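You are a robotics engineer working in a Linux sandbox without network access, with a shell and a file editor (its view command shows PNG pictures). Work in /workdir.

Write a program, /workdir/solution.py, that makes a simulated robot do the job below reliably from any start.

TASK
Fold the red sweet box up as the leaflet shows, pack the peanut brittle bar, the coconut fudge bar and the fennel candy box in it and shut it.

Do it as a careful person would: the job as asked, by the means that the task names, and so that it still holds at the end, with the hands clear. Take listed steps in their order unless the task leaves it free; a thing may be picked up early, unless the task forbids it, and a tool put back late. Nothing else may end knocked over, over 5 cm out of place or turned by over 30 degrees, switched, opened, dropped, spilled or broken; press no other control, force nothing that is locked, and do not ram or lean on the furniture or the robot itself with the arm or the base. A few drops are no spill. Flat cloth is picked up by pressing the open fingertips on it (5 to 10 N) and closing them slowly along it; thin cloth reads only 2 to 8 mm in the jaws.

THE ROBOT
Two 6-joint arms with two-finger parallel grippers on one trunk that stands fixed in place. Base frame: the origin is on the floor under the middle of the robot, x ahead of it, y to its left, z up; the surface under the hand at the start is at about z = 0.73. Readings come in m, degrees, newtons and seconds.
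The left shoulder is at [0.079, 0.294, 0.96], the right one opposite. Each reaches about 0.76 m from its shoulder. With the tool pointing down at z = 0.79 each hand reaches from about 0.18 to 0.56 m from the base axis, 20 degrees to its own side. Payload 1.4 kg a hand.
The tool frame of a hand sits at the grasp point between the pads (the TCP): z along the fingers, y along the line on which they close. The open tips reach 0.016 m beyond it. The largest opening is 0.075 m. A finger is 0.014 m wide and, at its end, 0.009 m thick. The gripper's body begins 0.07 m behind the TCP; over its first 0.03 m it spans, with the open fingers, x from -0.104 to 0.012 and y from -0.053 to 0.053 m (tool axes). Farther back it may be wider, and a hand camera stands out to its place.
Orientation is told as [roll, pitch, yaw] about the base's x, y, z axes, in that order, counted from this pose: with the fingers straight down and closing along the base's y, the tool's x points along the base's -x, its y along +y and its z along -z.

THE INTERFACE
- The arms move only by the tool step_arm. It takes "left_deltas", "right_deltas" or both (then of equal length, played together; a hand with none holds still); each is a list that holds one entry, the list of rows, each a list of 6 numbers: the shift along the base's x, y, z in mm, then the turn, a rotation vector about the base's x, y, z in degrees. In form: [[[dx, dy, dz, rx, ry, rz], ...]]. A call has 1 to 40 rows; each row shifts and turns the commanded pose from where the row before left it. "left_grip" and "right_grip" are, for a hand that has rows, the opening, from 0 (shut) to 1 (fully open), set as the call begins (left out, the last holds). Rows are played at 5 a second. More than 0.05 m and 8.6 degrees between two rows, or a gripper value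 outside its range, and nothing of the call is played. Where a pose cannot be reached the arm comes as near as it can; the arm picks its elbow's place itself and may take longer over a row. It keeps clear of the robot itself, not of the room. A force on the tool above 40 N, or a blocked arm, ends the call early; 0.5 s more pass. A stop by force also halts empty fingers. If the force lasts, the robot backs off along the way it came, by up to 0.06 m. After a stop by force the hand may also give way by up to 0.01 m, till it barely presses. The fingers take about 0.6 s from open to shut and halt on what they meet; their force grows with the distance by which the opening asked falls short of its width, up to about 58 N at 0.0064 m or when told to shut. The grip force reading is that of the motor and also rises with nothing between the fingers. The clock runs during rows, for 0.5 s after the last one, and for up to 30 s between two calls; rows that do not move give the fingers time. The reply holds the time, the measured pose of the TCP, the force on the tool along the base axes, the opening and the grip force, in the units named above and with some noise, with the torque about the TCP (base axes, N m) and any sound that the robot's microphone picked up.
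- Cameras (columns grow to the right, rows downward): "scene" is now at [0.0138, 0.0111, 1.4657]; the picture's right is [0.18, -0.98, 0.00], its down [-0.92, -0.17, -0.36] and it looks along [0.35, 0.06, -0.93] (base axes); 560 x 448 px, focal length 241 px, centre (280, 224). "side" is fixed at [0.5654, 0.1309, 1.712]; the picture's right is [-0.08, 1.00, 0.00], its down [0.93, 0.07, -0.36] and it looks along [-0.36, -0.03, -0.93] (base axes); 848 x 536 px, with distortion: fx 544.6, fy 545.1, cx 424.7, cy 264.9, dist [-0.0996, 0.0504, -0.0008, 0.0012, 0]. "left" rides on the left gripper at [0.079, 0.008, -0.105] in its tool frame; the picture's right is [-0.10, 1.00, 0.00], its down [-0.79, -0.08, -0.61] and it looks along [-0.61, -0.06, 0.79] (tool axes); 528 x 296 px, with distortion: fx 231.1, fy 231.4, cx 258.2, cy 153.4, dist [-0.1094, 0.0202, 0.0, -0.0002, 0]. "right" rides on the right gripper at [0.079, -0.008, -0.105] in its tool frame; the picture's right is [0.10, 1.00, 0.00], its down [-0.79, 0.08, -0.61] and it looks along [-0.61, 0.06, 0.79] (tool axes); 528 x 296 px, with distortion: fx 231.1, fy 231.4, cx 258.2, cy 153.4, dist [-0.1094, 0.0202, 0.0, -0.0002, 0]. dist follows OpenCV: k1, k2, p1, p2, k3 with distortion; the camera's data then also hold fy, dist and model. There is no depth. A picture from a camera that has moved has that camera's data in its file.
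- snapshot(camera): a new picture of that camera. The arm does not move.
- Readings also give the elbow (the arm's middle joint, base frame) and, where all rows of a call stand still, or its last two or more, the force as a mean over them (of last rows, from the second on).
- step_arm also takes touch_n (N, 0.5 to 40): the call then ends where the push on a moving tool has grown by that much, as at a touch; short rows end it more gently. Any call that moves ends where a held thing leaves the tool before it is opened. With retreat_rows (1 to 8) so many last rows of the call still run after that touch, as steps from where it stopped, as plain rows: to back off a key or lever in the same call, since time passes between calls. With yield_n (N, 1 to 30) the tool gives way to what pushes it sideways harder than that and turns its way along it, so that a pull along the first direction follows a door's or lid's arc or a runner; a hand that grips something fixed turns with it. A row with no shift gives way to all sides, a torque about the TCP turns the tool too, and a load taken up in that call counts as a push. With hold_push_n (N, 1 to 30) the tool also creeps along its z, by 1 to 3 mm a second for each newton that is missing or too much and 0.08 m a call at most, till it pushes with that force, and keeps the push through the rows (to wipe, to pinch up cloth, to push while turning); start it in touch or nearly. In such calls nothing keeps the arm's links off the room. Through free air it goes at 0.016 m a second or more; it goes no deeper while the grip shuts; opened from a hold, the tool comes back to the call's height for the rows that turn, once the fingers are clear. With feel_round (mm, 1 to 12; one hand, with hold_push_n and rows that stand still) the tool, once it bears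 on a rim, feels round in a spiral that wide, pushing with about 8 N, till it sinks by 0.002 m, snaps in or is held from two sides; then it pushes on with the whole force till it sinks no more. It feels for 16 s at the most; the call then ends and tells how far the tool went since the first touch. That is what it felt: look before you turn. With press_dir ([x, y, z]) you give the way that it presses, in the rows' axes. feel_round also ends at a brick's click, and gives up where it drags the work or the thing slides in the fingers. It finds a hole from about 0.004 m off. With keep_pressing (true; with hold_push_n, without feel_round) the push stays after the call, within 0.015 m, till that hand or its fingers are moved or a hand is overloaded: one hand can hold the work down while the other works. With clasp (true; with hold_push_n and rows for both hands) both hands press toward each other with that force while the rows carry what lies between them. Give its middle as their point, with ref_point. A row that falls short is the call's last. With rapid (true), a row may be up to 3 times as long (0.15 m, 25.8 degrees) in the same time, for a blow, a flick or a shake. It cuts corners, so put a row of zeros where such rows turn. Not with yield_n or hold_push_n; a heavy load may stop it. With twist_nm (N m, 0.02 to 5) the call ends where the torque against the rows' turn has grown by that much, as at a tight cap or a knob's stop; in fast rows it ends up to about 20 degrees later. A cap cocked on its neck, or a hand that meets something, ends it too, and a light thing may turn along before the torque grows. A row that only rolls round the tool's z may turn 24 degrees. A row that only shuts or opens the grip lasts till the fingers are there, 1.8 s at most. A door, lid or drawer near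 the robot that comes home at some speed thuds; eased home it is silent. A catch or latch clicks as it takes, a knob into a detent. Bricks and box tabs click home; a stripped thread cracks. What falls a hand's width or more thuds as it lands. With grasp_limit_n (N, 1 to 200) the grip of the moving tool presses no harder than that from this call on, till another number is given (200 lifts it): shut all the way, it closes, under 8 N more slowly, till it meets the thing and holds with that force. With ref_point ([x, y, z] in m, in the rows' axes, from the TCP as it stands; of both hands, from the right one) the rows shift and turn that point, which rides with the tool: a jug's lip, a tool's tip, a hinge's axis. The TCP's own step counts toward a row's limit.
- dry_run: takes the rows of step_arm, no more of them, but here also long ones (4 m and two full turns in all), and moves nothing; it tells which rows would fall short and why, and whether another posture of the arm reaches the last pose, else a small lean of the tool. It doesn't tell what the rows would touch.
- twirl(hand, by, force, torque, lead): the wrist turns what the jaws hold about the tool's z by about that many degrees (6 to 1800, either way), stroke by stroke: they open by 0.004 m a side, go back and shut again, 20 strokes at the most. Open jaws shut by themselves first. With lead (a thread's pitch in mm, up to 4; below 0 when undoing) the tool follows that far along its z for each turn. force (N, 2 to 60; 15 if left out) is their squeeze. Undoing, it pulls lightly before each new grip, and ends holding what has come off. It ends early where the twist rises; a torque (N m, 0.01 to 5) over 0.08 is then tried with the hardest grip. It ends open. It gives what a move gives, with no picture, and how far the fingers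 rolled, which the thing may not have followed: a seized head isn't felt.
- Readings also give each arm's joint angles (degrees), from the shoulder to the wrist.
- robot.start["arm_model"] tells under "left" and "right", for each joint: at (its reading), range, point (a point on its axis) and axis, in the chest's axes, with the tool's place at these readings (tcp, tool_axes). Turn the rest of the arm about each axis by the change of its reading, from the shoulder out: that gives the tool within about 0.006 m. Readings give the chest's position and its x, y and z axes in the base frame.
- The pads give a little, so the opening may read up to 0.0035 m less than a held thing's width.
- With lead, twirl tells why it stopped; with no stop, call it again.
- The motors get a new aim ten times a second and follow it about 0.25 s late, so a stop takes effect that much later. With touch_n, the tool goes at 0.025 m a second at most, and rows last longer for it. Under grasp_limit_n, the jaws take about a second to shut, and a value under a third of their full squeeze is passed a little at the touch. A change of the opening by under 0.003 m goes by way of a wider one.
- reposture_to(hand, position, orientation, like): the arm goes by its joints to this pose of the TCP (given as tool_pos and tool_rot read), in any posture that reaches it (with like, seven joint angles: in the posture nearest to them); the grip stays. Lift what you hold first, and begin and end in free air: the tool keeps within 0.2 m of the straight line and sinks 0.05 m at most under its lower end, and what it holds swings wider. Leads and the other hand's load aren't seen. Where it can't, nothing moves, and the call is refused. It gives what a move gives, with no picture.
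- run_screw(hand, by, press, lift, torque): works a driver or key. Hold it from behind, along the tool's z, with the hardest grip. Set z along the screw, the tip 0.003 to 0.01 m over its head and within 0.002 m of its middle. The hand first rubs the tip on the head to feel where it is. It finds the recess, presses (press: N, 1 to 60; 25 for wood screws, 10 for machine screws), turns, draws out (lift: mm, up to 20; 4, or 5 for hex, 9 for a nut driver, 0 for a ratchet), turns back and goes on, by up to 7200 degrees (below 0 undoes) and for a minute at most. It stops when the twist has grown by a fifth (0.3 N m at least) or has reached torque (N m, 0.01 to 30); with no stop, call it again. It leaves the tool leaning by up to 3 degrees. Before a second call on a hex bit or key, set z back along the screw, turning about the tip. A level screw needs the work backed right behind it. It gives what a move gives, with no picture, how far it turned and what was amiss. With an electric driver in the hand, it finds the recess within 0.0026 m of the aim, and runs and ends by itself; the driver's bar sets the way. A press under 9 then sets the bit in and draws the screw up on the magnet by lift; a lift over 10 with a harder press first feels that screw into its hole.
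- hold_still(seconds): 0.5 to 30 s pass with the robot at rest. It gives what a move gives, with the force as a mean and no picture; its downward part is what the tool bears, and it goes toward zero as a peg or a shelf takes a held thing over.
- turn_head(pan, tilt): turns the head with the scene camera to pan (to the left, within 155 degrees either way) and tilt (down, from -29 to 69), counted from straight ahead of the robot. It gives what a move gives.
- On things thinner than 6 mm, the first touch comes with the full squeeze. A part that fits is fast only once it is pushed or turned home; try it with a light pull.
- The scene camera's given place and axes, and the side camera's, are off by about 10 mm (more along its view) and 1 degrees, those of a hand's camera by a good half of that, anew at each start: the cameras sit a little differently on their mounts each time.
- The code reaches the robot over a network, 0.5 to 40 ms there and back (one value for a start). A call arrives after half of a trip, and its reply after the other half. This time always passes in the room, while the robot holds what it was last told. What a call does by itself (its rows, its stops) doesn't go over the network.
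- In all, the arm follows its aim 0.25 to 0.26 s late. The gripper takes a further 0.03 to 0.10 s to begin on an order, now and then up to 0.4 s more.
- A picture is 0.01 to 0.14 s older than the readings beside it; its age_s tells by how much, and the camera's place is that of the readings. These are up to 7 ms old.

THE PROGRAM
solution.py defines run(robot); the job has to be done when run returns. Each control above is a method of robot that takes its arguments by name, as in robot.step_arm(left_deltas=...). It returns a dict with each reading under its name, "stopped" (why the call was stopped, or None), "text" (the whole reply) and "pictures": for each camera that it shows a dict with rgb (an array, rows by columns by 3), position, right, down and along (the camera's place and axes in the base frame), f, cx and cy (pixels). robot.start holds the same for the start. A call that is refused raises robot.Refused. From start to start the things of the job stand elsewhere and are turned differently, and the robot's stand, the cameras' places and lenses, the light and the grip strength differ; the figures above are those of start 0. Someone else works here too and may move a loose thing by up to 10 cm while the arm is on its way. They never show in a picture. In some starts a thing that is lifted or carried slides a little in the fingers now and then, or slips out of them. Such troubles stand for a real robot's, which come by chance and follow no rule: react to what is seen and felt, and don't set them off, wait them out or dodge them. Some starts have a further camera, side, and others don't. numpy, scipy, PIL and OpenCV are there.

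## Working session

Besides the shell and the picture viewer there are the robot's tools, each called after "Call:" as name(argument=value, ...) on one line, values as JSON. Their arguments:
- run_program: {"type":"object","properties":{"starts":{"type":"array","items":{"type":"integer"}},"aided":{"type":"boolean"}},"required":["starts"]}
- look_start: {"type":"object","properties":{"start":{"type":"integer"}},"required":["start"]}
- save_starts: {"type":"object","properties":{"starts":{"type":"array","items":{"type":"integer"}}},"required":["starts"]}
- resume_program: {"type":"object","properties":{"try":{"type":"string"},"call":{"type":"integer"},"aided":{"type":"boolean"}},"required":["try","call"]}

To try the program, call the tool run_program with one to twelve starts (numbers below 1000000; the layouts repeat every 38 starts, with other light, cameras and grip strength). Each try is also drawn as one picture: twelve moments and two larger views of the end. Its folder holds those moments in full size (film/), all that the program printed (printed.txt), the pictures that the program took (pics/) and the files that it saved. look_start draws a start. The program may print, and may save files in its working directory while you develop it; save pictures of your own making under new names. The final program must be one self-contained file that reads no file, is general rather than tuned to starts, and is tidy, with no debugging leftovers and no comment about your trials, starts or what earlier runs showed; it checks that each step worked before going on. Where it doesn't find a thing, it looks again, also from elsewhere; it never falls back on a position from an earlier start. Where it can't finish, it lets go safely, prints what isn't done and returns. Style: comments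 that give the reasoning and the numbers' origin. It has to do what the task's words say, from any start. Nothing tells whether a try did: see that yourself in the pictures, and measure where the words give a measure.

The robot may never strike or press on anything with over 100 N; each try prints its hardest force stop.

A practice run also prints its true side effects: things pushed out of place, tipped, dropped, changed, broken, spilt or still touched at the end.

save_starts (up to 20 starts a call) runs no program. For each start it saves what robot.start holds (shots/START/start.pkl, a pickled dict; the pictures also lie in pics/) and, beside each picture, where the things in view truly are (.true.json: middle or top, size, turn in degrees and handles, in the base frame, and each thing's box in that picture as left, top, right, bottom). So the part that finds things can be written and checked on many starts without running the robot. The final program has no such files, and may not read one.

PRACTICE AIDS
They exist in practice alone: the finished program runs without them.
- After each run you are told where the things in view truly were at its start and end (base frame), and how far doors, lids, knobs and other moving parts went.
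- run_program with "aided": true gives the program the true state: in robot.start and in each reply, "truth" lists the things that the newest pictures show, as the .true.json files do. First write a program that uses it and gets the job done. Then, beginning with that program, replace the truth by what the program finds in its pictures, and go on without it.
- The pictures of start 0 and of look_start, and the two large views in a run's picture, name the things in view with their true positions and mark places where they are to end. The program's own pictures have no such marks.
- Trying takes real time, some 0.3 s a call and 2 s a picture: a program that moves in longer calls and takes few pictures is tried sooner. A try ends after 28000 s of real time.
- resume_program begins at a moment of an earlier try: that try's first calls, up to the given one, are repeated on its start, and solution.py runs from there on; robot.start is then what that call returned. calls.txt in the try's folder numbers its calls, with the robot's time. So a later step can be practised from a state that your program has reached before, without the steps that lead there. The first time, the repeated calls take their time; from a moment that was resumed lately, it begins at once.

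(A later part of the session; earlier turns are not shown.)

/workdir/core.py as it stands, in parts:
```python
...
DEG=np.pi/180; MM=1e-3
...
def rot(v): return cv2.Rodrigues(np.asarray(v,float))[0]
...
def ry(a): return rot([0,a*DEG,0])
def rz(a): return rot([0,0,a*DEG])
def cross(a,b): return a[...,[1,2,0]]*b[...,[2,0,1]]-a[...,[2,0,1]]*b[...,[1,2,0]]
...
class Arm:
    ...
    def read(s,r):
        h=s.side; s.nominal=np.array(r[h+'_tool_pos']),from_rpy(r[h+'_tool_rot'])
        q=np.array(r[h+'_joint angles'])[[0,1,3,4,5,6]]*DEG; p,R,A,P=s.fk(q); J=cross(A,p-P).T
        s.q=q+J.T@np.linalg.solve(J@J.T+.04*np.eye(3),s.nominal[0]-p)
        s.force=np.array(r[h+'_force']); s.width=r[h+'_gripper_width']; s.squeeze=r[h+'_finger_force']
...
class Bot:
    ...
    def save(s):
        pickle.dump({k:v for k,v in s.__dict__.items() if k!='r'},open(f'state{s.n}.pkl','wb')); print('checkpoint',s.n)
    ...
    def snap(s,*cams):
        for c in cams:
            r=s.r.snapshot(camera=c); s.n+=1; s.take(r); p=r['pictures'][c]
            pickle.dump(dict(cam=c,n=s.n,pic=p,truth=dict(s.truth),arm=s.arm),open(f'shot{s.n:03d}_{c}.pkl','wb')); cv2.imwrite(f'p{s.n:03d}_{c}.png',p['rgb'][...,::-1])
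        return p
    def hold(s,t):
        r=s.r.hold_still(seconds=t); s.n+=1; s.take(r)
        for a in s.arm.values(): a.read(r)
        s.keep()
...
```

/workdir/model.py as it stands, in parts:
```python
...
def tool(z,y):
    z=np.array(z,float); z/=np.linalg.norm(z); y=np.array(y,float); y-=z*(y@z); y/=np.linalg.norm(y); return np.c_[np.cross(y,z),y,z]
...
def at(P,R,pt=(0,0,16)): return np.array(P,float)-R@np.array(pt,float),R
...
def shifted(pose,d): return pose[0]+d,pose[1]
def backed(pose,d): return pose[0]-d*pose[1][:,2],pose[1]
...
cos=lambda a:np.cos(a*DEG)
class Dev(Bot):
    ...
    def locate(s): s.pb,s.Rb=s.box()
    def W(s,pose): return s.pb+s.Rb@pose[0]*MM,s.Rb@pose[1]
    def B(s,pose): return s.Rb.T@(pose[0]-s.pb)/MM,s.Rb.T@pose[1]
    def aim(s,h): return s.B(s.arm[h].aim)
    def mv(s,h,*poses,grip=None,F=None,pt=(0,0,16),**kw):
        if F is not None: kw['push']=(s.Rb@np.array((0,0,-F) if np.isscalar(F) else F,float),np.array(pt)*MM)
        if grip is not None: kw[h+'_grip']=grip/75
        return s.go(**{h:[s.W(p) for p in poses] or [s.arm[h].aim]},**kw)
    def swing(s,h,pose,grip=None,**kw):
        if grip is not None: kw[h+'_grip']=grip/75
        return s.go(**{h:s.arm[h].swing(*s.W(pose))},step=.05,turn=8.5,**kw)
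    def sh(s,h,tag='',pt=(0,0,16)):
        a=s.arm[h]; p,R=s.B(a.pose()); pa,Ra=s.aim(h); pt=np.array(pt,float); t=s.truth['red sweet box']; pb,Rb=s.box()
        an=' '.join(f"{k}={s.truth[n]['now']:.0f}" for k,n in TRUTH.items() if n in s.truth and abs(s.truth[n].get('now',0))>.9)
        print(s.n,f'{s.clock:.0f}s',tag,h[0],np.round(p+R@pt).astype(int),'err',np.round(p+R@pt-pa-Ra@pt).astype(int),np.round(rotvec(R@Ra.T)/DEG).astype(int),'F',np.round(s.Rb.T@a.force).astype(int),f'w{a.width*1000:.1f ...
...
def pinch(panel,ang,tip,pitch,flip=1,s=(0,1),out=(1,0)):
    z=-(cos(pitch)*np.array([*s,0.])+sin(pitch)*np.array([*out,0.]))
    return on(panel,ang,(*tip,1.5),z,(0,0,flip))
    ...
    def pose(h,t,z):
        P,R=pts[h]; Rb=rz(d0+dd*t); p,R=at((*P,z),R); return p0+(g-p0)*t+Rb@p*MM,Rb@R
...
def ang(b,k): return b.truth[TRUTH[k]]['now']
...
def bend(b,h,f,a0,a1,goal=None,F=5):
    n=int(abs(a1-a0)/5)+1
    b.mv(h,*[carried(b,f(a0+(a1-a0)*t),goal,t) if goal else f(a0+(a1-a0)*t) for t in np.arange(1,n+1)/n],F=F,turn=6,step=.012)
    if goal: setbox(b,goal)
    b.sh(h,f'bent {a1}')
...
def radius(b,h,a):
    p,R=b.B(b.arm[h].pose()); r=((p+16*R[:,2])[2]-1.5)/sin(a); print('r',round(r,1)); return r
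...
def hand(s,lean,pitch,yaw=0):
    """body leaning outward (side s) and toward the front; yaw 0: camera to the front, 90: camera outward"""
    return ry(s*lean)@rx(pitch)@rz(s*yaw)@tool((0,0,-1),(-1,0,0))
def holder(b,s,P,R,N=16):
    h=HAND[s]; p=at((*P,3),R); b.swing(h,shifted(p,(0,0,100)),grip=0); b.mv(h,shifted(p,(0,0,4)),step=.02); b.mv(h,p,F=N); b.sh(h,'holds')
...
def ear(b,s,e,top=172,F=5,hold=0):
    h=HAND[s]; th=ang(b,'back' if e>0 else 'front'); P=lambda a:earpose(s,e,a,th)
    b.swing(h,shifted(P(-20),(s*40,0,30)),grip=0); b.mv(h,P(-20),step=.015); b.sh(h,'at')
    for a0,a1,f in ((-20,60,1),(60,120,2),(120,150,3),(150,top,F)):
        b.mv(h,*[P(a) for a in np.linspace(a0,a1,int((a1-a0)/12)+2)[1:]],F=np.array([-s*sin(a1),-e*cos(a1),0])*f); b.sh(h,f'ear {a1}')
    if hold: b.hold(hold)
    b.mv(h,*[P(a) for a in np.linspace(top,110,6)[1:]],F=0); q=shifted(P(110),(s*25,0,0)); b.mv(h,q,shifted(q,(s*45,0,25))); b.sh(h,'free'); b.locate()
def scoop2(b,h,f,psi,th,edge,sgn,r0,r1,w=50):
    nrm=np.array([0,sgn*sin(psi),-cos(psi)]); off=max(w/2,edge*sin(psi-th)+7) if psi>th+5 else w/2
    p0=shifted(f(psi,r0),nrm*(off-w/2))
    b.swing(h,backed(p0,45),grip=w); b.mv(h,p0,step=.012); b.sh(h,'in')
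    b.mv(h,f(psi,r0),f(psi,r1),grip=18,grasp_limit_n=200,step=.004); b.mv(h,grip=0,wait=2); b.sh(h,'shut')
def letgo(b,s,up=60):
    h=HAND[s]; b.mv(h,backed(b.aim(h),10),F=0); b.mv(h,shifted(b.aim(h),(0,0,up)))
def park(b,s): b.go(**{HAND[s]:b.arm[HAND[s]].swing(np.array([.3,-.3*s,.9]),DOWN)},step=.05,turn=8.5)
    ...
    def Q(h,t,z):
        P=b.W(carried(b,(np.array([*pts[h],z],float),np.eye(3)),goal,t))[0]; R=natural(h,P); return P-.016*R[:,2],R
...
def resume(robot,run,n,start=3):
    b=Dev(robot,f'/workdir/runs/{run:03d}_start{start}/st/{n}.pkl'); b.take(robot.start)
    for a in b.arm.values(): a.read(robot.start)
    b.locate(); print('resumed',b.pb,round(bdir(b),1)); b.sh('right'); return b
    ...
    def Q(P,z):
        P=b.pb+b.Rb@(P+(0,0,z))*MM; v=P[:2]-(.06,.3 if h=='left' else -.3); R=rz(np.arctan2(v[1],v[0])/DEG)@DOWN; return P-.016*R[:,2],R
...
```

```bash
cd /workdir; cat > solution.py <<'E'
import sys; sys.path.insert(0,'/workdir')
from model import *
def test(b,tag,E=(117,120),n=(0,1),sg=-1,pitch=-10,G=17,N=18,ts=(0,4,10),l0=-2.5,N0=14,off=10,gap=4,two=True,resend=False):
    h='right'; n=np.array([*n,0.]); up=np.array([0,0,1.]); ax=np.cross(n,up)
    R=tool(-up,sg*n); R=R@ry(pitch); lean=lambda t:rot(ax*t*DEG)@R; xo=5*np.sign(-pitch) if pitch else 0
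    A=(xo,sg*37.5,16); P=np.array([*E,0.])+n*gap; W=lambda:b.arm[h].width*1000
    b.swing(h,at(P+25*up,lean(-6),A),grip=75); b.mv(h,at(P+8*up,lean(-6),A),at(P+2*up,lean(-6),A),step=.006)
    b.mv(h,at(P,lean(-6),A),F=.5,pt=A); P=P-n*(gap+1)
    b.mv(h,at(P,lean(-6),A),F=np.array([0,0,-.5])-n*.5,pt=A,step=.003)
    b.mv(h,at(P,lean(l0),A),F=N0,pt=(xo,-sg*off,16))
    b.mv(h,grip=0,grasp_limit_n=9 if two else G,wait=5); w=W(); p,Rn=b.B(b.arm[h].pose())
    Bp=(xo,-sg*(w/2+9),16); Q=p+Rn@Bp; Q[2]=3
    if two: b.mv(h,at(Q,lean(l0),Bp),F=N,pt=Bp,grip=0,grasp_limit_n=G,wait=3); w=W(); p,Rn=b.B(b.arm[h].pose())
    s0=f'A {np.round(p+Rn@(xo,sg*w/2,16),1)} Bz {(p+Rn@(xo,-sg*w/2,16))[2]:.1f} w{w:.1f}/{b.arm[h].squeeze:.0f}'
    b.mv(h,*[at(Q+n*t*.1,lean(t),Bp) for t in ts],F=N,pt=Bp,turn=7,**(dict(grip=0,grasp_limit_n=G) if resend else {})); p,Rn=b.B(b.arm[h].pose()); w=W()
    print(tag,s0,'->',f'A {np.round(p+Rn@(xo,sg*w/2,16),1)} w{w:.1f}/{b.arm[h].squeeze:.0f}',[ang(b,k) for k in ('back','bearR')])
    b.mv(h,backed(b.aim(h),8),F=0,grip=75,step=.008); b.mv(h,backed(b.aim(h),15),step=.02); b.locate()
@guard
def run(robot):
    b=resume(robot,48,44); slow=(-1.5,-.5,.5,2,4,7)
    test(b,'two fast',ts=(0,4,7))
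    test(b,'two fast resend',ts=(0,4,7),resend=True)
    test(b,'two slow',ts=slow)
    test(b,'two slow resend',ts=slow,resend=True)
    test(b,'one fast',ts=(0,4,7),two=False)
    test(b,'one slow',ts=slow,two=False)
    test(b,'two slow G12',ts=slow,G=12)
    test(b,'two slow G24',ts=slow,G=24)
E
```

```text
(no output)
```

Call:
resume_program(try="runs/048_start3", call=44, aided=true)

```text
start 3: the program ran to its end; ended at 189 s after 78 calls; force stops 0; side effects: sweet box left inner is still touched; picture: runs/051_start3/film.png
truly, at the start (base frame, m): red sweet box middle [0.414, -0.085, 0.731], turned -94.0 degrees; peanut brittle bar middle [0.222, 0.152, 0.738], turned 72.0 degrees; red sweet box inside top [0.418, -0.085, 0.733], turned -94.0 degrees; coconut fudge bar middle [0.377, 0.342, 0.738], turned -89.0 degrees; fennel candy box middle [0.375, 0.215, 0.739], turned -135.0 degrees; red sweet box front wall middle [0.323, -0.079, 0.731], turned to 0.0 degrees (shut 90.0, open 0.0); red sweet box right front ear middle [0.316, -0.195, 0.731], turned to -0.0 degrees (shut 90.0, open 0.0); red sweet box left front ear middle [0.332, 0.037, 0.731], turned to -0.0 degrees (shut 90.0, open 0.0); red sweet box right outer wall middle [0.405, -0.211, 0.731], turned to -0.0 degrees (shut 90.0, open 0.0); red sweet box left outer wall middle [0.422, 0.041, 0.731], turned to -0.0 degrees (shut 90.0, open 0.0); red sweet box right wall top middle [0.403, -0.246, 0.731], turned to 0.0 degrees (shut 90.0, open 0.0); red sweet box back wall middle [0.505, -0.091, 0.731], turned to -0.0 degrees (shut 90.0, open 0.0); red sweet box left wall top middle [0.425, 0.077, 0.731], turned to 0.0 degrees (shut 90.0, open 0.0); red sweet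 box right inner wall middle [0.4, -0.282, 0.731], turned to 0.0 degrees (shut 90.0, open 0.0); red sweet box right back ear middle [0.496, -0.207, 0.731], turned to 0.0 degrees (shut 90.0, open 0.0); red sweet box left back ear middle [0.512, 0.025, 0.731], turned to 0.0 degrees (shut 90.0, open 0.0)
truly, at the end (base frame, m): red sweet box middle [0.39, -0.141, 0.732], turned -132.0 degrees; peanut brittle bar middle [0.222, 0.152, 0.738], turned 72.0 degrees; red sweet box inside top [0.393, -0.143, 0.733], turned -132.0 degrees; coconut fudge bar middle [0.377, 0.342, 0.738], turned -89.0 degrees; fennel candy box middle [0.375, 0.215, 0.739], turned -135.0 degrees; red sweet box left inner wall middle [0.523, 0.005, 0.731], turned to 0.5 degrees (shut 90.0, open 0.0); red sweet box left wall top middle [0.499, -0.021, 0.731], turned to -0.4 degrees (shut 90.0, open 0.0); red sweet box right back ear middle [0.378, -0.287, 0.732], turned to 0.9 degrees (shut 90.0, open 0.0); red sweet box left outer wall middle [0.475, -0.048, 0.732], turned to -0.0 degrees (shut 90.0, open 0.0); red sweet box left front ear middle [0.422, -0.013, 0.762], turned to -1.0 degrees (shut 90.0, open 0.0); red sweet box right outer wall middle [0.305, -0.234, 0.732], turned to -0.0 degrees (shut 90.0, open 0.0); red sweet box right wall top middle [0.281, -0.26, 0.732], turned to 1.0 degrees (shut 90.0, open 0.0); red sweet box right lid wing middle [0.453, -0.342, 0.732], turned to 0.1 degrees (shut 90.0, open 0.0); red sweet box right inner wall middle [0.257, -0.286, 0.732], turned to 0.1 degrees (shut 90.0, open 0.0); red sweet box back wall middle [0.458, -0.203, 0.732], turned to -0.0 degrees (shut 90.0, open 0.0); red sweet box left back ear middle [0.535, -0.116, 0.732], turned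 to 0.5 degrees (shut 90.0, open 0.0)
truly, parts that move: red sweet box front wall turns from 90 (shut) to 0 (open) degrees: 0 at the start, 0 to 84.1 on the way, 84.1 at the end; red sweet box right front ear turns from 90 (shut) to 0 (open) degrees: -0 at the start, -1.1 to -0 on the way, -1 at the end; red sweet box left front ear turns from 90 (shut) to 0 (open) degrees: -0 at the start, -1.1 to -0 on the way, -1 at the end; red sweet box right outer wall turns from 90 (shut) to 0 (open) degrees: -0 at the start, -0 to 0.1 on the way, -0 at the end; red sweet box left outer wall turns from 90 (shut) to 0 (open) degrees: -0 at the start, -0.1 to -0 on the way, -0 at the end; red sweet box right wall top turns from 90 (shut) to 0 (open) degrees: 0 at the start, 0 to 1.2 on the way, 1 at the end; red sweet box back wall turns from 90 (shut) to 0 (open) degrees: -0 at the start, -0.1 to 1.5 on the way, -0 at the end; red sweet box left wall top turns from 90 (shut) to 0 (open) degrees: 0 at the start, -0.4 to 0 on the way, -0.4 at the end
resumed [ 0.39 -0.14  0.73] -41.8
44 89s  r [112 -26 127] err [-1  2  4] [2 0 1] F [-3  0  0] w24.3/0 front=84 fearR=-1 fearL=-1 | box [0 0 2] 0.0 0
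two fast A [116.7 119.3  -0.2] Bz 2.0 w73.5/11 -> A [116.4 104.2   9.8] w56.4/0 [0.0, 0.8]
two fast resend A [118.4 120.    0.5] Bz 2.2 w73.6/11 -> A [117.4 101.6   8.9] w55.2/0 [0.0, 0.8]
two slow A [117.5 120.   -0.2] Bz 2.1 w73.7/11 -> A [116.5 100.8   9.2] w52.2/0 [0.0, 0.1]
two slow resend A [115.7 119.8  -0.2] Bz 2.0 w73.9/12 -> A [115.7 100.3   8.9] w52.0/0 [0.0, 0.0]
one fast A [115.2 120.1   1.2] Bz 2.4 w73.6/11 -> A [115.7 101.7   9.1] w53.2/0 [0.0, 0.0]
one slow A [116.2 119.1   0.3] Bz 2.3 w74.0/11 -> A [116.1 101.9   9.2] w55.1/0 [0.0, 0.3]
two slow G12 A [118.1 120.    0.5] Bz 2.1 w73.7/11 -> A [116.6 103.8   9.2] w56.4/0 [0.0, 0.0]
two slow G24 A [115.9 119.3   2. ] Bz 2.6 w63.5/12 -> A [115.3  98.9   8.2] w34.7/0 [0.0, 1.0]
```

```bash
cd /workdir; cat > solution.py <<'E'
import sys; sys.path.insert(0,'/workdir')
from model import *
h='right'; up=np.array([0,0,1.])
def rep(b,xo,sg):
    p,Rn=b.B(b.arm[h].pose()); w=b.arm[h].width*1000; A=p+Rn@(xo,sg*w/2,16); B=p+Rn@(xo,-sg*w/2,16)
    return f"[{A[1]:.1f} {A[2]:.1f} B{B[2]:.1f} w{w:.1f}/{b.arm[h].squeeze:.0f} {ang(b,'back'):.1f},{ang(b,'bearR'):.1f}]"
def test(b,tag,E=(117,120),n=(0,1),sg=-1,pitch=-10,G=17,N=18,ts=[(-2.5,),(-1,),(0,),(1,),(4,)],l0=-2.5,N0=14,off=10,gap=4,resend=True):
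    n=np.array([*n,0.]); ax=np.cross(n,up)
    R=tool(-up,sg*n); R=R@ry(pitch); lean=lambda t:rot(ax*t*DEG)@R; xo=5*np.sign(-pitch) if pitch else 0
    A=(xo,sg*37.5,16); P=np.array([*E,0.])+n*gap; W=lambda:b.arm[h].width*1000
    b.swing(h,at(P+25*up,lean(-6),A),grip=75); b.mv(h,at(P+8*up,lean(-6),A),at(P+2*up,lean(-6),A),step=.006)
    b.mv(h,at(P,lean(-6),A),F=.5,pt=A); P=P-n*(gap+1)
    b.mv(h,at(P,lean(-6),A),F=np.array([0,0,-.5])-n*.5,pt=A,step=.003); o=rep(b,xo,sg)
    b.mv(h,at(P,lean(l0),A),F=N0,pt=(xo,-sg*off,16))
    b.mv(h,grip=0,grasp_limit_n=9,wait=5); w=W(); p,Rn=b.B(b.arm[h].pose()); o+=rep(b,xo,sg)
    Bp=(xo,-sg*(w/2+9),16); Q=p+Rn@Bp; Q[2]=3
    for i,T in enumerate(ts):
        b.mv(h,*[at(Q+n*t*.1,lean(t),Bp) for t in T],F=N,pt=Bp,turn=7,**(dict(grip=0,grasp_limit_n=G) if resend or i==0 else {})); o+=rep(b,xo,sg)
    print(tag,o)
    b.mv(h,backed(b.aim(h),8),F=0,grip=75,step=.008); b.mv(h,backed(b.aim(h),15),step=.02); b.locate()
def lift(b,tag,E=(117,120),n=(0,1),sg=-1,pitch=-10,Fp=2,l=-6,gap=4,zs=((2,),(5,),(8,))):
    n=np.array([*n,0.]); ax=np.cross(n,up)
    R=tool(-up,sg*n); R=R@ry(pitch); R=rot(ax*l*DEG)@R; xo=5*np.sign(-pitch) if pitch else 0
    A=(xo,sg*37.5,16); P=np.array([*E,0.])+n*gap
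    b.swing(h,at(P+25*up,R,A),grip=75); b.mv(h,at(P+8*up,R,A),at(P+2*up,R,A),step=.006)
    b.mv(h,at(P,R,A),F=.5,pt=A); P=P-n*gap
    b.mv(h,at(P,R,A),F=-.5*up-n*.5,pt=A,step=.003); o=rep(b,xo,sg)
    b.mv(h,at(P,R,A),F=-.7*up-n*Fp,pt=A,wait=1); o+=rep(b,xo,sg)
    for Z in zs: b.mv(h,*[at(P+z*up,R,A) for z in Z],F=-n*Fp,pt=A); o+=rep(b,xo,sg)
    print(tag,o)
    b.mv(h,at(P+10*up+5*n,R,A),F=0); b.mv(h,backed(b.aim(h),15),step=.02); b.locate()
@guard
def run(robot):
    b=resume(robot,48,44)
    for k in range(3): test(b,'steps')
    for k in range(2): test(b,'noresend',resend=False)
    for F in (1.5,3):
        for k in range(2): lift(b,f'lift {F}',Fp=F)
E
```

```text
(no output)
```

Call:
resume_program(try="runs/048_start3", call=44, aided=true)

```text
start 3: the program ran to its end; ended at 199 s after 105 calls; force stops 0; side effects: sweet box left inner is still touched; picture: runs/052_start3/film.png
truly, at the start (base frame, m): red sweet box middle [0.414, -0.085, 0.731], turned -94.0 degrees; peanut brittle bar middle [0.222, 0.152, 0.738], turned 72.0 degrees; red sweet box inside top [0.418, -0.085, 0.733], turned -94.0 degrees; coconut fudge bar middle [0.377, 0.342, 0.738], turned -89.0 degrees; fennel candy box middle [0.375, 0.215, 0.739], turned -135.0 degrees; red sweet box front wall middle [0.323, -0.079, 0.731], turned to 0.0 degrees (shut 90.0, open 0.0); red sweet box right front ear middle [0.316, -0.195, 0.731], turned to -0.0 degrees (shut 90.0, open 0.0); red sweet box left front ear middle [0.332, 0.037, 0.731], turned to -0.0 degrees (shut 90.0, open 0.0); red sweet box right outer wall middle [0.405, -0.211, 0.731], turned to -0.0 degrees (shut 90.0, open 0.0); red sweet box left outer wall middle [0.422, 0.041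, 0.731], turned to -0.0 degrees (shut 90.0, open 0.0); red sweet box right wall top middle [0.403, -0.246, 0.731], turned to 0.0 degrees (shut 90.0, open 0.0); red sweet box back wall middle [0.505, -0.091, 0.731], turned to -0.0 degrees (shut 90.0, open 0.0); red sweet box left wall top middle [0.425, 0.077, 0.731], turned to 0.0 degrees (shut 90.0, open 0.0); red sweet box right inner wall middle [0.4, -0.282, 0.731], turned to 0.0 degrees (shut 90.0, open 0.0); red sweet box right back ear middle [0.496, -0.207, 0.731], turned to 0.0 degrees (shut 90.0, open 0.0); red sweet box left back ear middle [0.512, 0.025, 0.731], turned to 0.0 degrees (shut 90.0, open 0.0)
truly, at the end (base frame, m): red sweet box middle [0.377, -0.131, 0.732], turned -137.0 degrees; peanut brittle bar middle [0.222, 0.152, 0.738], turned 72.0 degrees; red sweet box inside top [0.38, -0.134, 0.733], turned -137.0 degrees; coconut fudge bar middle [0.377, 0.342, 0.738], turned -89.0 degrees; fennel candy box middle [0.375, 0.215, 0.739], turned -135.0 degrees; red sweet box left inner wall middle [0.522, 0.003, 0.731], turned to 0.5 degrees (shut 90.0, open 0.0); red sweet box left wall top middle [0.496, -0.021, 0.731], turned to -0.5 degrees (shut 90.0, open 0.0); red sweet box right back ear middle [0.354, -0.276, 0.732], turned to 0.1 degrees (shut 90.0, open 0.0); red sweet box left outer wall middle [0.469, -0.045, 0.732], turned to -0.0 degrees (shut 90.0, open 0.0); red sweet box left front ear middle [0.42, -0.006, 0.762], turned to -1.0 degrees (shut 90.0, open 0.0); red sweet box right lid wing middle [0.423, -0.337, 0.732], turned to 0.1 degrees (shut 90.0, open 0.0); red sweet box right outer wall middle [0.285, -0.217, 0.732], turned to 0.0 degrees (shut 90.0, open 0.0); red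 sweet box back wall middle [0.44, -0.198, 0.732], turned to -0.0 degrees (shut 90.0, open 0.0); red sweet box right wall top middle [0.259, -0.242, 0.732], turned to 1.0 degrees (shut 90.0, open 0.0); red sweet box left back ear middle [0.524, -0.118, 0.732], turned to 0.5 degrees (shut 90.0, open 0.0); red sweet box right inner wall middle [0.233, -0.266, 0.732], turned to 0.0 degrees (shut 90.0, open 0.0)
truly, parts that move: red sweet box front wall turns from 90 (shut) to 0 (open) degrees: 0 at the start, 0 to 84.1 on the way, 84.1 at the end; red sweet box right front ear turns from 90 (shut) to 0 (open) degrees: -0 at the start, -1.1 to -0 on the way, -1 at the end; red sweet box left front ear turns from 90 (shut) to 0 (open) degrees: -0 at the start, -1.1 to -0 on the way, -1 at the end; red sweet box right outer wall turns from 90 (shut) to 0 (open) degrees: -0 at the start, -0 to 0.1 on the way, 0 at the end; red sweet box left outer wall turns from 90 (shut) to 0 (open) degrees: -0 at the start, -0.1 to -0 on the way, -0 at the end; red sweet box right wall top turns from 90 (shut) to 0 (open) degrees: 0 at the start, 0 to 1.1 on the way, 1 at the end; red sweet box back wall turns from 90 (shut) to 0 (open) degrees: -0 at the start, -0.1 to 5.2 on the way, -0 at the end; red sweet box left wall top turns from 90 (shut) to 0 (open) degrees: 0 at the start, -0.5 to 0 on the way, -0.5 at the end
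resumed [ 0.39 -0.14  0.73] -41.8
44 89s  r [112 -26 127] err [-1  2  4] [2 0 1] F [-3  0  0] w24.3/0 front=84 fearR=-1 fearL=-1 | box [0 0 2] 0.0 0
steps [120.9 1.3 B7.9 w74.7/1 -0.1,0.0][120.0 0.6 B2.4 w73.6/12 0.0,0.1][120.3 -0.2 B2.2 w73.6/11 0.0,0.1][118.8 1.7 B2.3 w72.4/14 0.0,0.4][116.8 3.3 B2.5 w70.3/0 0.0,0.0][97.3 2.7 B2.4 w47.4/3 0.0,0.0][86.0 3.9 B2.6 w34.0/1 0.0,0.0]
steps [121.1 2.0 B8.6 w75.1/0 -0.0,0.1][120.6 0.9 B2.3 w73.7/10 0.0,0.1][120.6 0.1 B1.9 w73.9/12 0.0,0.1][119.7 1.7 B2.3 w72.6/12 0.0,0.7][109.4 2.8 B2.5 w61.6/5 -0.0,-0.0][99.5 2.9 B2.5 w50.7/3 -0.0,-0.0][89.9 4.1 B2.6 w39.5/0 0.0,0.0]
steps [119.9 1.7 B8.4 w74.7/0 -0.0,0.1][118.8 0.6 B2.4 w73.5/6 0.0,0.1][119.1 0.4 B2.1 w73.0/13 0.0,0.2][117.8 2.6 B2.4 w71.9/14 0.0,1.4][105.7 2.8 B2.6 w58.0/1 -0.0,-0.0][95.0 2.9 B2.5 w44.4/3 0.0,-0.0][83.2 3.8 B2.5 w30.6/1 0.0,0.1]
noresend [120.4 2.1 B8.7 w75.0/0 -0.0,0.1][119.7 0.5 B2.4 w73.6/10 0.0,0.1][119.3 -0.0 B2.1 w72.9/13 0.0,0.2][119.1 1.5 B2.4 w72.4/11 0.2,1.3][118.9 3.8 B2.6 w71.3/11 1.6,2.4][118.5 5.0 B2.6 w71.2/12 2.4,3.3][118.8 8.8 B2.9 w71.1/10 5.2,5.2]
noresend [120.5 2.0 B8.4 w74.9/0 -0.0,0.6][120.0 0.9 B2.5 w74.0/11 0.0,0.6][119.8 -0.1 B2.0 w73.7/11 0.0,0.4][119.2 2.3 B2.3 w72.9/13 0.0,1.2][103.4 2.8 B2.6 w54.1/2 0.0,-0.0][96.4 2.7 B2.5 w44.2/2 0.0,-0.0][86.2 4.3 B2.8 w32.5/1 0.0,0.0]
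lift 1.5 [121.3 0.9 B7.5 w74.8/0 -0.0,0.0][118.7 1.5 B8.4 w74.8/0 -0.0,0.0][116.4 3.3 B10.6 w74.8/0 -0.0,-0.0][107.4 4.5 B14.1 w74.7/0 -0.0,0.0][109.2 8.8 B17.9 w74.7/0 -0.0,0.0]
lift 1.5 [120.7 1.6 B8.3 w74.8/0 -0.0,0.2][119.8 1.3 B8.0 w74.8/1 -0.0,0.2][116.6 3.8 B11.1 w74.7/0 -0.0,-0.0][109.3 5.0 B14.1 w74.7/0 -0.0,-0.0][110.2 10.3 B19.0 w74.7/0 -0.0,-0.0]
lift 3 [121.3 1.3 B8.2 w74.8/1 -0.0,0.0][118.0 1.0 B8.1 w74.7/1 -0.0,0.0][110.5 2.5 B11.4 w74.7/1 -0.0,0.0][101.8 4.1 B14.8 w74.6/0 -0.0,-0.0][99.0 6.6 B18.2 w74.6/0 -0.0,-0.0]
lift 3 [120.7 1.5 B7.5 w74.7/1 -0.0,0.1][111.9 1.2 B9.4 w74.9/2 -0.0,0.1][108.5 1.8 B10.9 w74.7/0 -0.0,0.1][102.6 4.0 B14.9 w74.6/0 -0.0,0.1][100.6 7.5 B18.7 w74.6/0 -0.0,0.1]
```

```bash
cd /workdir; python3 - <<'E'
s=open('solution.py').read()
s=s[:s.index('@guard')]
s=s.replace("{ang(b,'back'):.1f},{ang(b,'bearR'):.1f}]","{ang(b,'back'):.1f},{ang(b,'bearR'):.1f},{ang(b,'outerR')+ang(b,'topR')+ang(b,'innerR'):.1f}]").replace("[{A[1]:.1f} ","[{A[0]:.0f} {A[1]:.1f} ")
s=s.replace("def test(b,tag,E=(117,120),n=(0,1),","def test(b,tag,E=(117,120),n=(0,1),yaw=0,").replace("R=tool(-up,sg*n); R=R@ry(pitch); lean=lambda","n=rz(yaw)@n; ax=np.cross(n,up); R=tool(-up,sg*n); R=R@ry(pitch); lean=lambda")
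s+='''@guard
def run(robot):
    b=resume(robot,48,44); ts=[(-2.5,),(0,4)]
    for k in range(2): test(b,'side',E=(228.5,0),n=(1,0),sg=-1,pitch=0,ts=ts,resend=False)
    for k in range(2): test(b,'earend',E=(145.3,86),n=(1,0),sg=-1,pitch=0,ts=ts,resend=False)
    for k in range(3): test(b,'yaw-12',yaw=-12,ts=ts,resend=False)
    for k in range(3): test(b,'yaw-6 p0',yaw=-6,pitch=0,ts=ts,resend=False)
'''
open('solution.py','w').write(s)
E
```

```text
(no output)
```

Call:
resume_program(try="runs/048_start3", call=44, aided=true)

```text
start 3: the program ran to its end; ended at 104 s after 7 calls; force stops 0; side effects: sweet box right side is still touched; sweet box right inner is still touched; sweet box left inner is still touched; picture: runs/053_start3/film.png
truly, at the start (base frame, m): red sweet box middle [0.414, -0.085, 0.731], turned -94.0 degrees; peanut brittle bar middle [0.222, 0.152, 0.738], turned 72.0 degrees; red sweet box inside top [0.418, -0.085, 0.733], turned -94.0 degrees; coconut fudge bar middle [0.377, 0.342, 0.738], turned -89.0 degrees; fennel candy box middle [0.375, 0.215, 0.739], turned -135.0 degrees; red sweet box front wall middle [0.323, -0.079, 0.731], turned to 0.0 degrees (shut 90.0, open 0.0); red sweet box right front ear middle [0.316, -0.195, 0.731], turned to -0.0 degrees (shut 90.0, open 0.0); red sweet box left front ear middle [0.332, 0.037, 0.731], turned to -0.0 degrees (shut 90.0, open 0.0); red sweet box right outer wall middle [0.405, -0.211, 0.731], turned to -0.0 degrees (shut 90.0, open 0.0); red sweet box left outer wall middle [0.422, 0.041, 0.731], turned to -0.0 degrees (shut 90.0, open 0.0); red sweet box right wall top middle [0.403, -0.246, 0.731], turned to 0.0 degrees (shut 90.0, open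 0.0); red sweet box back wall middle [0.505, -0.091, 0.731], turned to -0.0 degrees (shut 90.0, open 0.0); red sweet box left wall top middle [0.425, 0.077, 0.731], turned to 0.0 degrees (shut 90.0, open 0.0); red sweet box right inner wall middle [0.4, -0.282, 0.731], turned to 0.0 degrees (shut 90.0, open 0.0); red sweet box right back ear middle [0.496, -0.207, 0.731], turned to 0.0 degrees (shut 90.0, open 0.0); red sweet box left back ear middle [0.512, 0.025, 0.731], turned to 0.0 degrees (shut 90.0, open 0.0)
truly, at the end (base frame, m): red sweet box middle [0.391, -0.141, 0.732], turned -132.0 degrees; peanut brittle bar middle [0.222, 0.152, 0.738], turned 72.0 degrees; red sweet box inside top [0.394, -0.143, 0.733], turned -132.0 degrees; coconut fudge bar middle [0.377, 0.342, 0.738], turned -89.0 degrees; fennel candy box middle [0.375, 0.215, 0.739], turned -135.0 degrees; red sweet box right inner wall middle [0.259, -0.288, 0.732], turned to 0.0 degrees (shut 90.0, open 0.0); red sweet box left inner wall middle [0.522, 0.006, 0.731], turned to 0.1 degrees (shut 90.0, open 0.0); red sweet box right wall top middle [0.283, -0.261, 0.731], turned to 0.5 degrees (shut 90.0, open 0.0); red sweet box left wall top middle [0.499, -0.02, 0.731], turned to -0.1 degrees (shut 90.0, open 0.0); red sweet box right outer wall middle [0.307, -0.235, 0.731], turned to -0.1 degrees (shut 90.0, open 0.0); red sweet box left outer wall middle [0.475, -0.047, 0.731], turned to -0.0 degrees (shut 90.0, open 0.0); red sweet box left front ear middle [0.422, -0.012, 0.762], turned to -1.1 degrees (shut 90.0, open 0.0); red sweet box right front ear middle [0.267, -0.186, 0.762], turned to -1.1 degrees (shut 90.0, open 0.0); red sweet box right back ear middle [0.38, -0.288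, 0.732], turned to 0.0 degrees (shut 90.0, open 0.0); red sweet box left back ear middle [0.535, -0.114, 0.732], turned to 0.5 degrees (shut 90.0, open 0.0); red sweet box front wall middle [0.344, -0.099, 0.764], turned to 84.1 degrees (shut 90.0, open 0.0)
truly, parts that move: red sweet box front wall turns from 90 (shut) to 0 (open) degrees: 0 at the start, 0 to 84.1 on the way, 84.1 at the end; red sweet box right front ear turns from 90 (shut) to 0 (open) degrees: -0 at the start, -1.1 to -0 on the way, -1.1 at the end; red sweet box left front ear turns from 90 (shut) to 0 (open) degrees: -0 at the start, -1.1 to -0 on the way, -1.1 at the end; red sweet box right outer wall turns from 90 (shut) to 0 (open) degrees: -0 at the start, -0.1 to 0.1 on the way, -0.1 at the end; red sweet box left outer wall turns from 90 (shut) to 0 (open) degrees: -0 at the start, -0 to -0 on the way, -0 at the end; red sweet box right wall top turns from 90 (shut) to 0 (open) degrees: 0 at the start, 0 to 0.5 on the way, 0.5 at the end; red sweet box back wall turns from 90 (shut) to 0 (open) degrees: -0 at the start, -0 to -0 on the way, -0 at the end; red sweet box left wall top turns from 90 (shut) to 0 (open) degrees: 0 at the start, -0.1 to 0 on the way, -0.1 at the end
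resumed [ 0.39 -0.14  0.73] -41.8
44 89s  r [112 -26 127] err [-1  2  4] [2 0 1] F [-3  0  0] w24.3/0 front=84 fearR=-1 fearL=-1 | box [0 0 2] 0.0 0
NOTE 51 {'right hand out of reach, approached as far as the arm can': "row 1 (row 1: the arm would meet the robot's body; short by 0.022 m and 5.0 degrees)"}
ABORT
```

```bash
cd /workdir; python3 - <<'E'
s=open('solution.py').read()
s=s[:s.index('@guard')].replace("ang(b,'outerR')+ang(b,'topR')+ang(b,'innerR')","ang(b,'wingR')")
s+='''@guard
def run(robot):
    b=resume(robot,48,44); ts=[(-2.5,),(0,4)]
    for k in range(3): test(b,'yaw-12',yaw=-12,ts=ts,resend=False)
    for k in range(3): test(b,'yaw-6 p0',yaw=-6,pitch=0,ts=ts,resend=False)
    for k in range(2): test(b,'wing',E=(138.5,195),n=(1,0),sg=-1,pitch=0,ts=ts,resend=False)
    for k in range(2): test(b,'earend',E=(145.3,86),n=(1,0),sg=-1,pitch=0,ts=ts,resend=False)
'''
open('solution.py','w').write(s)
E
```

```text
(no output)
```

Call:
resume_program(try="runs/048_start3", call=44, aided=true)

```text
start 3: the program ran to its end; ended at 209 s after 100 calls; force stops 0; side effects: sweet box left inner is still touched; picture: runs/054_start3/film.png
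truly, at the start (base frame, m): red sweet box middle [0.414, -0.085, 0.731], turned -94.0 degrees; peanut brittle bar middle [0.222, 0.152, 0.738], turned 72.0 degrees; red sweet box inside top [0.418, -0.085, 0.733], turned -94.0 degrees; coconut fudge bar middle [0.377, 0.342, 0.738], turned -89.0 degrees; fennel candy box middle [0.375, 0.215, 0.739], turned -135.0 degrees; red sweet box front wall middle [0.323, -0.079, 0.731], turned to 0.0 degrees (shut 90.0, open 0.0); red sweet box right front ear middle [0.316, -0.195, 0.731], turned to -0.0 degrees (shut 90.0, open 0.0); red sweet box left front ear middle [0.332, 0.037, 0.731], turned to -0.0 degrees (shut 90.0, open 0.0); red sweet box right outer wall middle [0.405, -0.211, 0.731], turned to -0.0 degrees (shut 90.0, open 0.0); red sweet box left outer wall middle [0.422, 0.041, 0.731], turned to -0.0 degrees (shut 90.0, open 0.0); red sweet box right wall top middle [0.403, -0.246, 0.731], turned to 0.0 degrees (shut 90.0, open 0.0); red sweet box back wall middle [0.505, -0.091, 0.731], turned to -0.0 degrees (shut 90.0, open 0.0); red sweet box left wall top middle [0.425, 0.077, 0.731], turned to 0.0 degrees (shut 90.0, open 0.0); red sweet box right inner wall middle [0.4, -0.282, 0.731], turned to 0.0 degrees (shut 90.0, open 0.0); red sweet box right back ear middle [0.496, -0.207, 0.731], turned to 0.0 degrees (shut 90.0, open 0.0); red sweet box left back ear middle [0.512, 0.025, 0.731], turned to 0.0 degrees (shut 90.0, open 0.0)
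truly, at the end (base frame, m): red sweet box middle [0.388, -0.139, 0.732], turned -133.0 degrees; peanut brittle bar middle [0.222, 0.152, 0.738], turned 72.0 degrees; red sweet box inside top [0.391, -0.142, 0.733], turned -133.0 degrees; coconut fudge bar middle [0.377, 0.342, 0.738], turned -89.0 degrees; fennel candy box middle [0.375, 0.215, 0.739], turned -135.0 degrees; red sweet box left inner wall middle [0.522, 0.005, 0.731], turned to 0.5 degrees (shut 90.0, open 0.0); red sweet box left wall top middle [0.498, -0.021, 0.731], turned to -0.4 degrees (shut 90.0, open 0.0); red sweet box right back ear middle [0.375, -0.286, 0.732], turned to 0.0 degrees (shut 90.0, open 0.0); red sweet box left outer wall middle [0.474, -0.047, 0.732], turned to -0.0 degrees (shut 90.0, open 0.0); red sweet box left front ear middle [0.421, -0.011, 0.762], turned to -1.0 degrees (shut 90.0, open 0.0); red sweet box right outer wall middle [0.302, -0.231, 0.732], turned to 0.0 degrees (shut 90.0, open 0.0); red sweet box right lid wing middle [0.449, -0.341, 0.732], turned to 0.1 degrees (shut 90.0, open 0.0); red sweet box right wall top middle [0.278, -0.258, 0.732], turned to 0.1 degrees (shut 90.0, open 0.0); red sweet box back wall middle [0.455, -0.202, 0.732], turned to -0.0 degrees (shut 90.0, open 0.0); red sweet box right inner wall middle [0.254, -0.283, 0.732], turned to 0.0 degrees (shut 90.0, open 0.0); red sweet box left back ear middle [0.533, -0.115, 0.732], turned to 0.4 degrees (shut 90.0, open 0.0)
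truly, parts that move: red sweet box front wall turns from 90 (shut) to 0 (open) degrees: 0 at the start, 0 to 84.1 on the way, 84.1 at the end; red sweet box right front ear turns from 90 (shut) to 0 (open) degrees: -0 at the start, -1.1 to -0 on the way, -1.1 at the end; red sweet box left front ear turns from 90 (shut) to 0 (open) degrees: -0 at the start, -1.1 to -0 on the way, -1 at the end; red sweet box right outer wall turns from 90 (shut) to 0 (open) degrees: -0 at the start, -0.1 to 0.1 on the way, 0 at the end; red sweet box left outer wall turns from 90 (shut) to 0 (open) degrees: -0 at the start, -0.2 to -0 on the way, -0 at the end; red sweet box right wall top turns from 90 (shut) to 0 (open) degrees: 0 at the start, 0 to 0.2 on the way, 0.1 at the end; red sweet box back wall turns from 90 (shut) to 0 (open) degrees: -0 at the start, -0.2 to 5.2 on the way, -0 at the end; red sweet box left wall top turns from 90 (shut) to 0 (open) degrees: 0 at the start, -0.4 to 0 on the way, -0.4 at the end
resumed [ 0.39 -0.14  0.73] -41.8
44 89s  r [112 -26 127] err [-1  2  4] [2 0 1] F [-3  0  0] w24.3/0 front=84 fearR=-1 fearL=-1 | box [0 0 2] 0.0 0
yaw-12 [117 120.0 1.2 B7.9 w74.7/1 -0.1,0.1,0.1][115 119.3 0.4 B2.2 w73.4/12 0.0,0.1,0.1][116 119.8 0.2 B2.0 w73.4/12 0.0,0.3,0.1][115 118.2 8.9 B2.8 w73.0/10 4.4,7.9,0.1]
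yaw-12 [119 120.9 1.3 B7.4 w74.9/0 -0.1,0.2,0.1][118 120.4 0.9 B2.5 w74.1/13 0.0,1.0,0.1][119 121.0 0.6 B2.3 w74.1/12 0.0,0.9,0.1][118 119.6 8.8 B2.8 w73.7/12 3.8,8.7,0.1]
yaw-12 [119 119.8 1.2 B8.1 w75.1/0 -0.1,0.2,0.1][118 119.0 0.4 B2.4 w74.2/12 0.0,0.5,0.1][118 119.5 0.7 B2.3 w74.2/13 0.0,1.0,0.1][117 118.4 9.1 B2.9 w73.4/11 3.7,9.2,0.1]
yaw-6 p0 [118 120.3 0.9 B8.0 w75.2/0 -0.1,-0.0,0.1][116 119.2 0.3 B2.4 w73.9/12 0.2,0.3,0.1][118 119.6 0.2 B2.2 w73.9/12 0.1,0.3,0.1][117 119.0 8.6 B2.9 w73.7/10 5.2,5.9,0.1]
yaw-6 p0 [116 120.4 1.1 B7.9 w74.9/0 -0.2,-0.0,0.1][115 119.2 0.8 B2.4 w70.1/8 0.0,0.7,0.1][116 120.0 0.3 B2.2 w69.1/12 0.0,0.0,0.1][116 119.2 8.5 B3.0 w68.7/10 4.4,6.0,0.1]
yaw-6 p0 [117 120.6 1.2 B7.7 w74.8/0 0.0,0.3,0.4][115 119.8 0.6 B2.4 w73.5/11 0.1,0.9,0.4][116 120.7 0.3 B2.3 w73.6/12 0.0,0.6,0.4][116 119.4 8.7 B3.0 w73.1/10 5.2,5.8,0.4]
wing [136 196.7 1.4 B8.4 w74.8/0 -0.0,0.3,0.6][134 196.9 -0.5 B1.7 w73.7/12 -0.1,0.3,0.2][136 197.9 0.2 B1.9 w73.7/11 -0.1,0.3,0.9][135 197.8 8.0 B2.0 w72.8/14 -0.1,0.3,9.4]
wing [136 195.5 1.1 B8.0 w75.1/0 -0.1,0.3,0.0][135 195.9 -0.1 B2.0 w73.6/10 -0.1,0.3,0.0][135 196.5 -0.3 B1.8 w72.8/14 -0.1,0.3,0.3][135 196.4 8.1 B1.9 w72.6/12 -0.1,0.3,9.0]
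earend [144 86.9 1.5 B8.0 w75.0/0 -0.1,0.5,0.1][143 86.9 0.2 B2.2 w73.6/11 -0.0,0.7,0.1][143 87.4 0.2 B2.2 w73.6/12 -0.0,0.9,0.1][142 86.8 9.3 B2.6 w72.4/13 -0.0,10.5,0.1]
earend [144 85.5 1.1 B7.4 w75.2/0 -0.0,0.0,0.1][143 85.9 0.3 B2.2 w73.7/10 -0.0,0.1,0.1][144 85.0 -0.7 B1.2 w73.7/11 -0.0,0.0,0.1][143 86.0 9.2 B2.6 w72.9/12 -0.0,9.4,0.1]
```

```bash
cd /workdir
cat >> model.py <<'E'
def straddle(b,h,E,n,pitch,sg,T,slope=0,G=17,N=18,hold=2,gap=4,out=True):
    """E: point of the edge, n: normal of the crease (box frame), slope: how the edge is turned from it"""
    n=np.array([*n,0.]); up=np.array([0,0,1.]); ax=np.cross(n,up); xo=5*np.sign(-pitch)
    R=tool(-up,sg*n); R=rz(slope-5*np.sign(xo)*(np.cross(up,R[:,0])@n))@R@ry(pitch); lean=lambda t:rot(ax*t*DEG)@R
    A=(xo,sg*37.5,16); P=np.array([*E,0.])+n*gap; W=lambda:b.arm[h].width*1000
    b.swing(h,at(P+30*up,lean(-6),A),grip=75); b.mv(h,at(P+8*up,lean(-6),A),at(P+2*up,lean(-6),A),step=.006)
    b.mv(h,at(P,lean(-6),A),F=.5,pt=A); P=P-n*(gap+1)
    b.mv(h,at(P,lean(-6),A),F=np.array([0,0,-.5])-n*.5,pt=A,step=.003)
    b.mv(h,at(P,lean(-2.5),A),F=14,pt=(xo,-sg*10,16))
    b.mv(h,grip=0,grasp_limit_n=9,wait=5); w=W(); b.sh(h,'shut',(xo,sg*w/2,16)); ok=w>55
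    if ok:
        Bp=(xo,-sg*(w/2+9),16); p,Rn=b.B(b.arm[h].pose()); Q=p+Rn@Bp; Q[2]=3
        b.mv(h,at(Q,lean(-2.5),Bp),F=N,pt=Bp,grip=0,grasp_limit_n=G)
        b.mv(h,*[at(Q+n*t*.1,lean(t),Bp) for t in np.r_[0,np.linspace(4,T,8)]],F=N,pt=Bp,turn=7); b.sh(h,'tilt',(xo,-sg*(W()/2+9),16)); ok=W()>48
        if hold and ok: b.hold(hold)
    b.mv(h,backed(b.aim(h),8),F=0,grip=75,step=.008); b.mv(h,backed(b.aim(h),20),step=.02)
    if out: b.swing(h,at(P-20*n+70*up,lean(10),A))
    b.sh(h,'free'); b.locate()
    return ok
def backwall(b,goal=(.41,-.11,-2)):
    h='right'
    for k in range(4):
        if ang(b,'back')>18: break
        straddle(b,h,(117,59+61*cos(ang(b,'back'))),(0,1),-10,-1,48,-5.7)
    E=lambda a,r:pinch('bearR',{'back':a},(127,59+r),22,-1); e=lambda a:E(a,r)
    scoop2(b,h,E,45,ang(b,'back'),57,1,43,39); r=39; bend(b,h,e,45,80); r=radius(b,h,80); letgo(b,-1,70); park(b,-1)
    bend(b,h,e,80,140,goal); b.hold(12); b.sh(h); bend(b,h,e,140,84,F=0)
    b.mv(h,grip=24,wait=1); b.mv(h,backed(e(84),50)); b.sh(h,'free'); b.locate()
def ears(b,s,x=62):
    holder(b,-s,(-s*x,20),hand(-s,35 if x>50 else 25,12,90),14); b.locate()
    ear(b,s,-1); ear(b,s,1)
E
cat > solution.py <<'E'
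import sys; sys.path.insert(0,'/workdir')
from model import *
@guard
def run(robot):
    b=resume(robot,48,44)
    backwall(b); b.save()
    b.mv('right',shifted(b.aim('right'),(60,-40,30)))
    ears(b,1); b.save(); b.snap('side')
E
```

```text
(no output)
```

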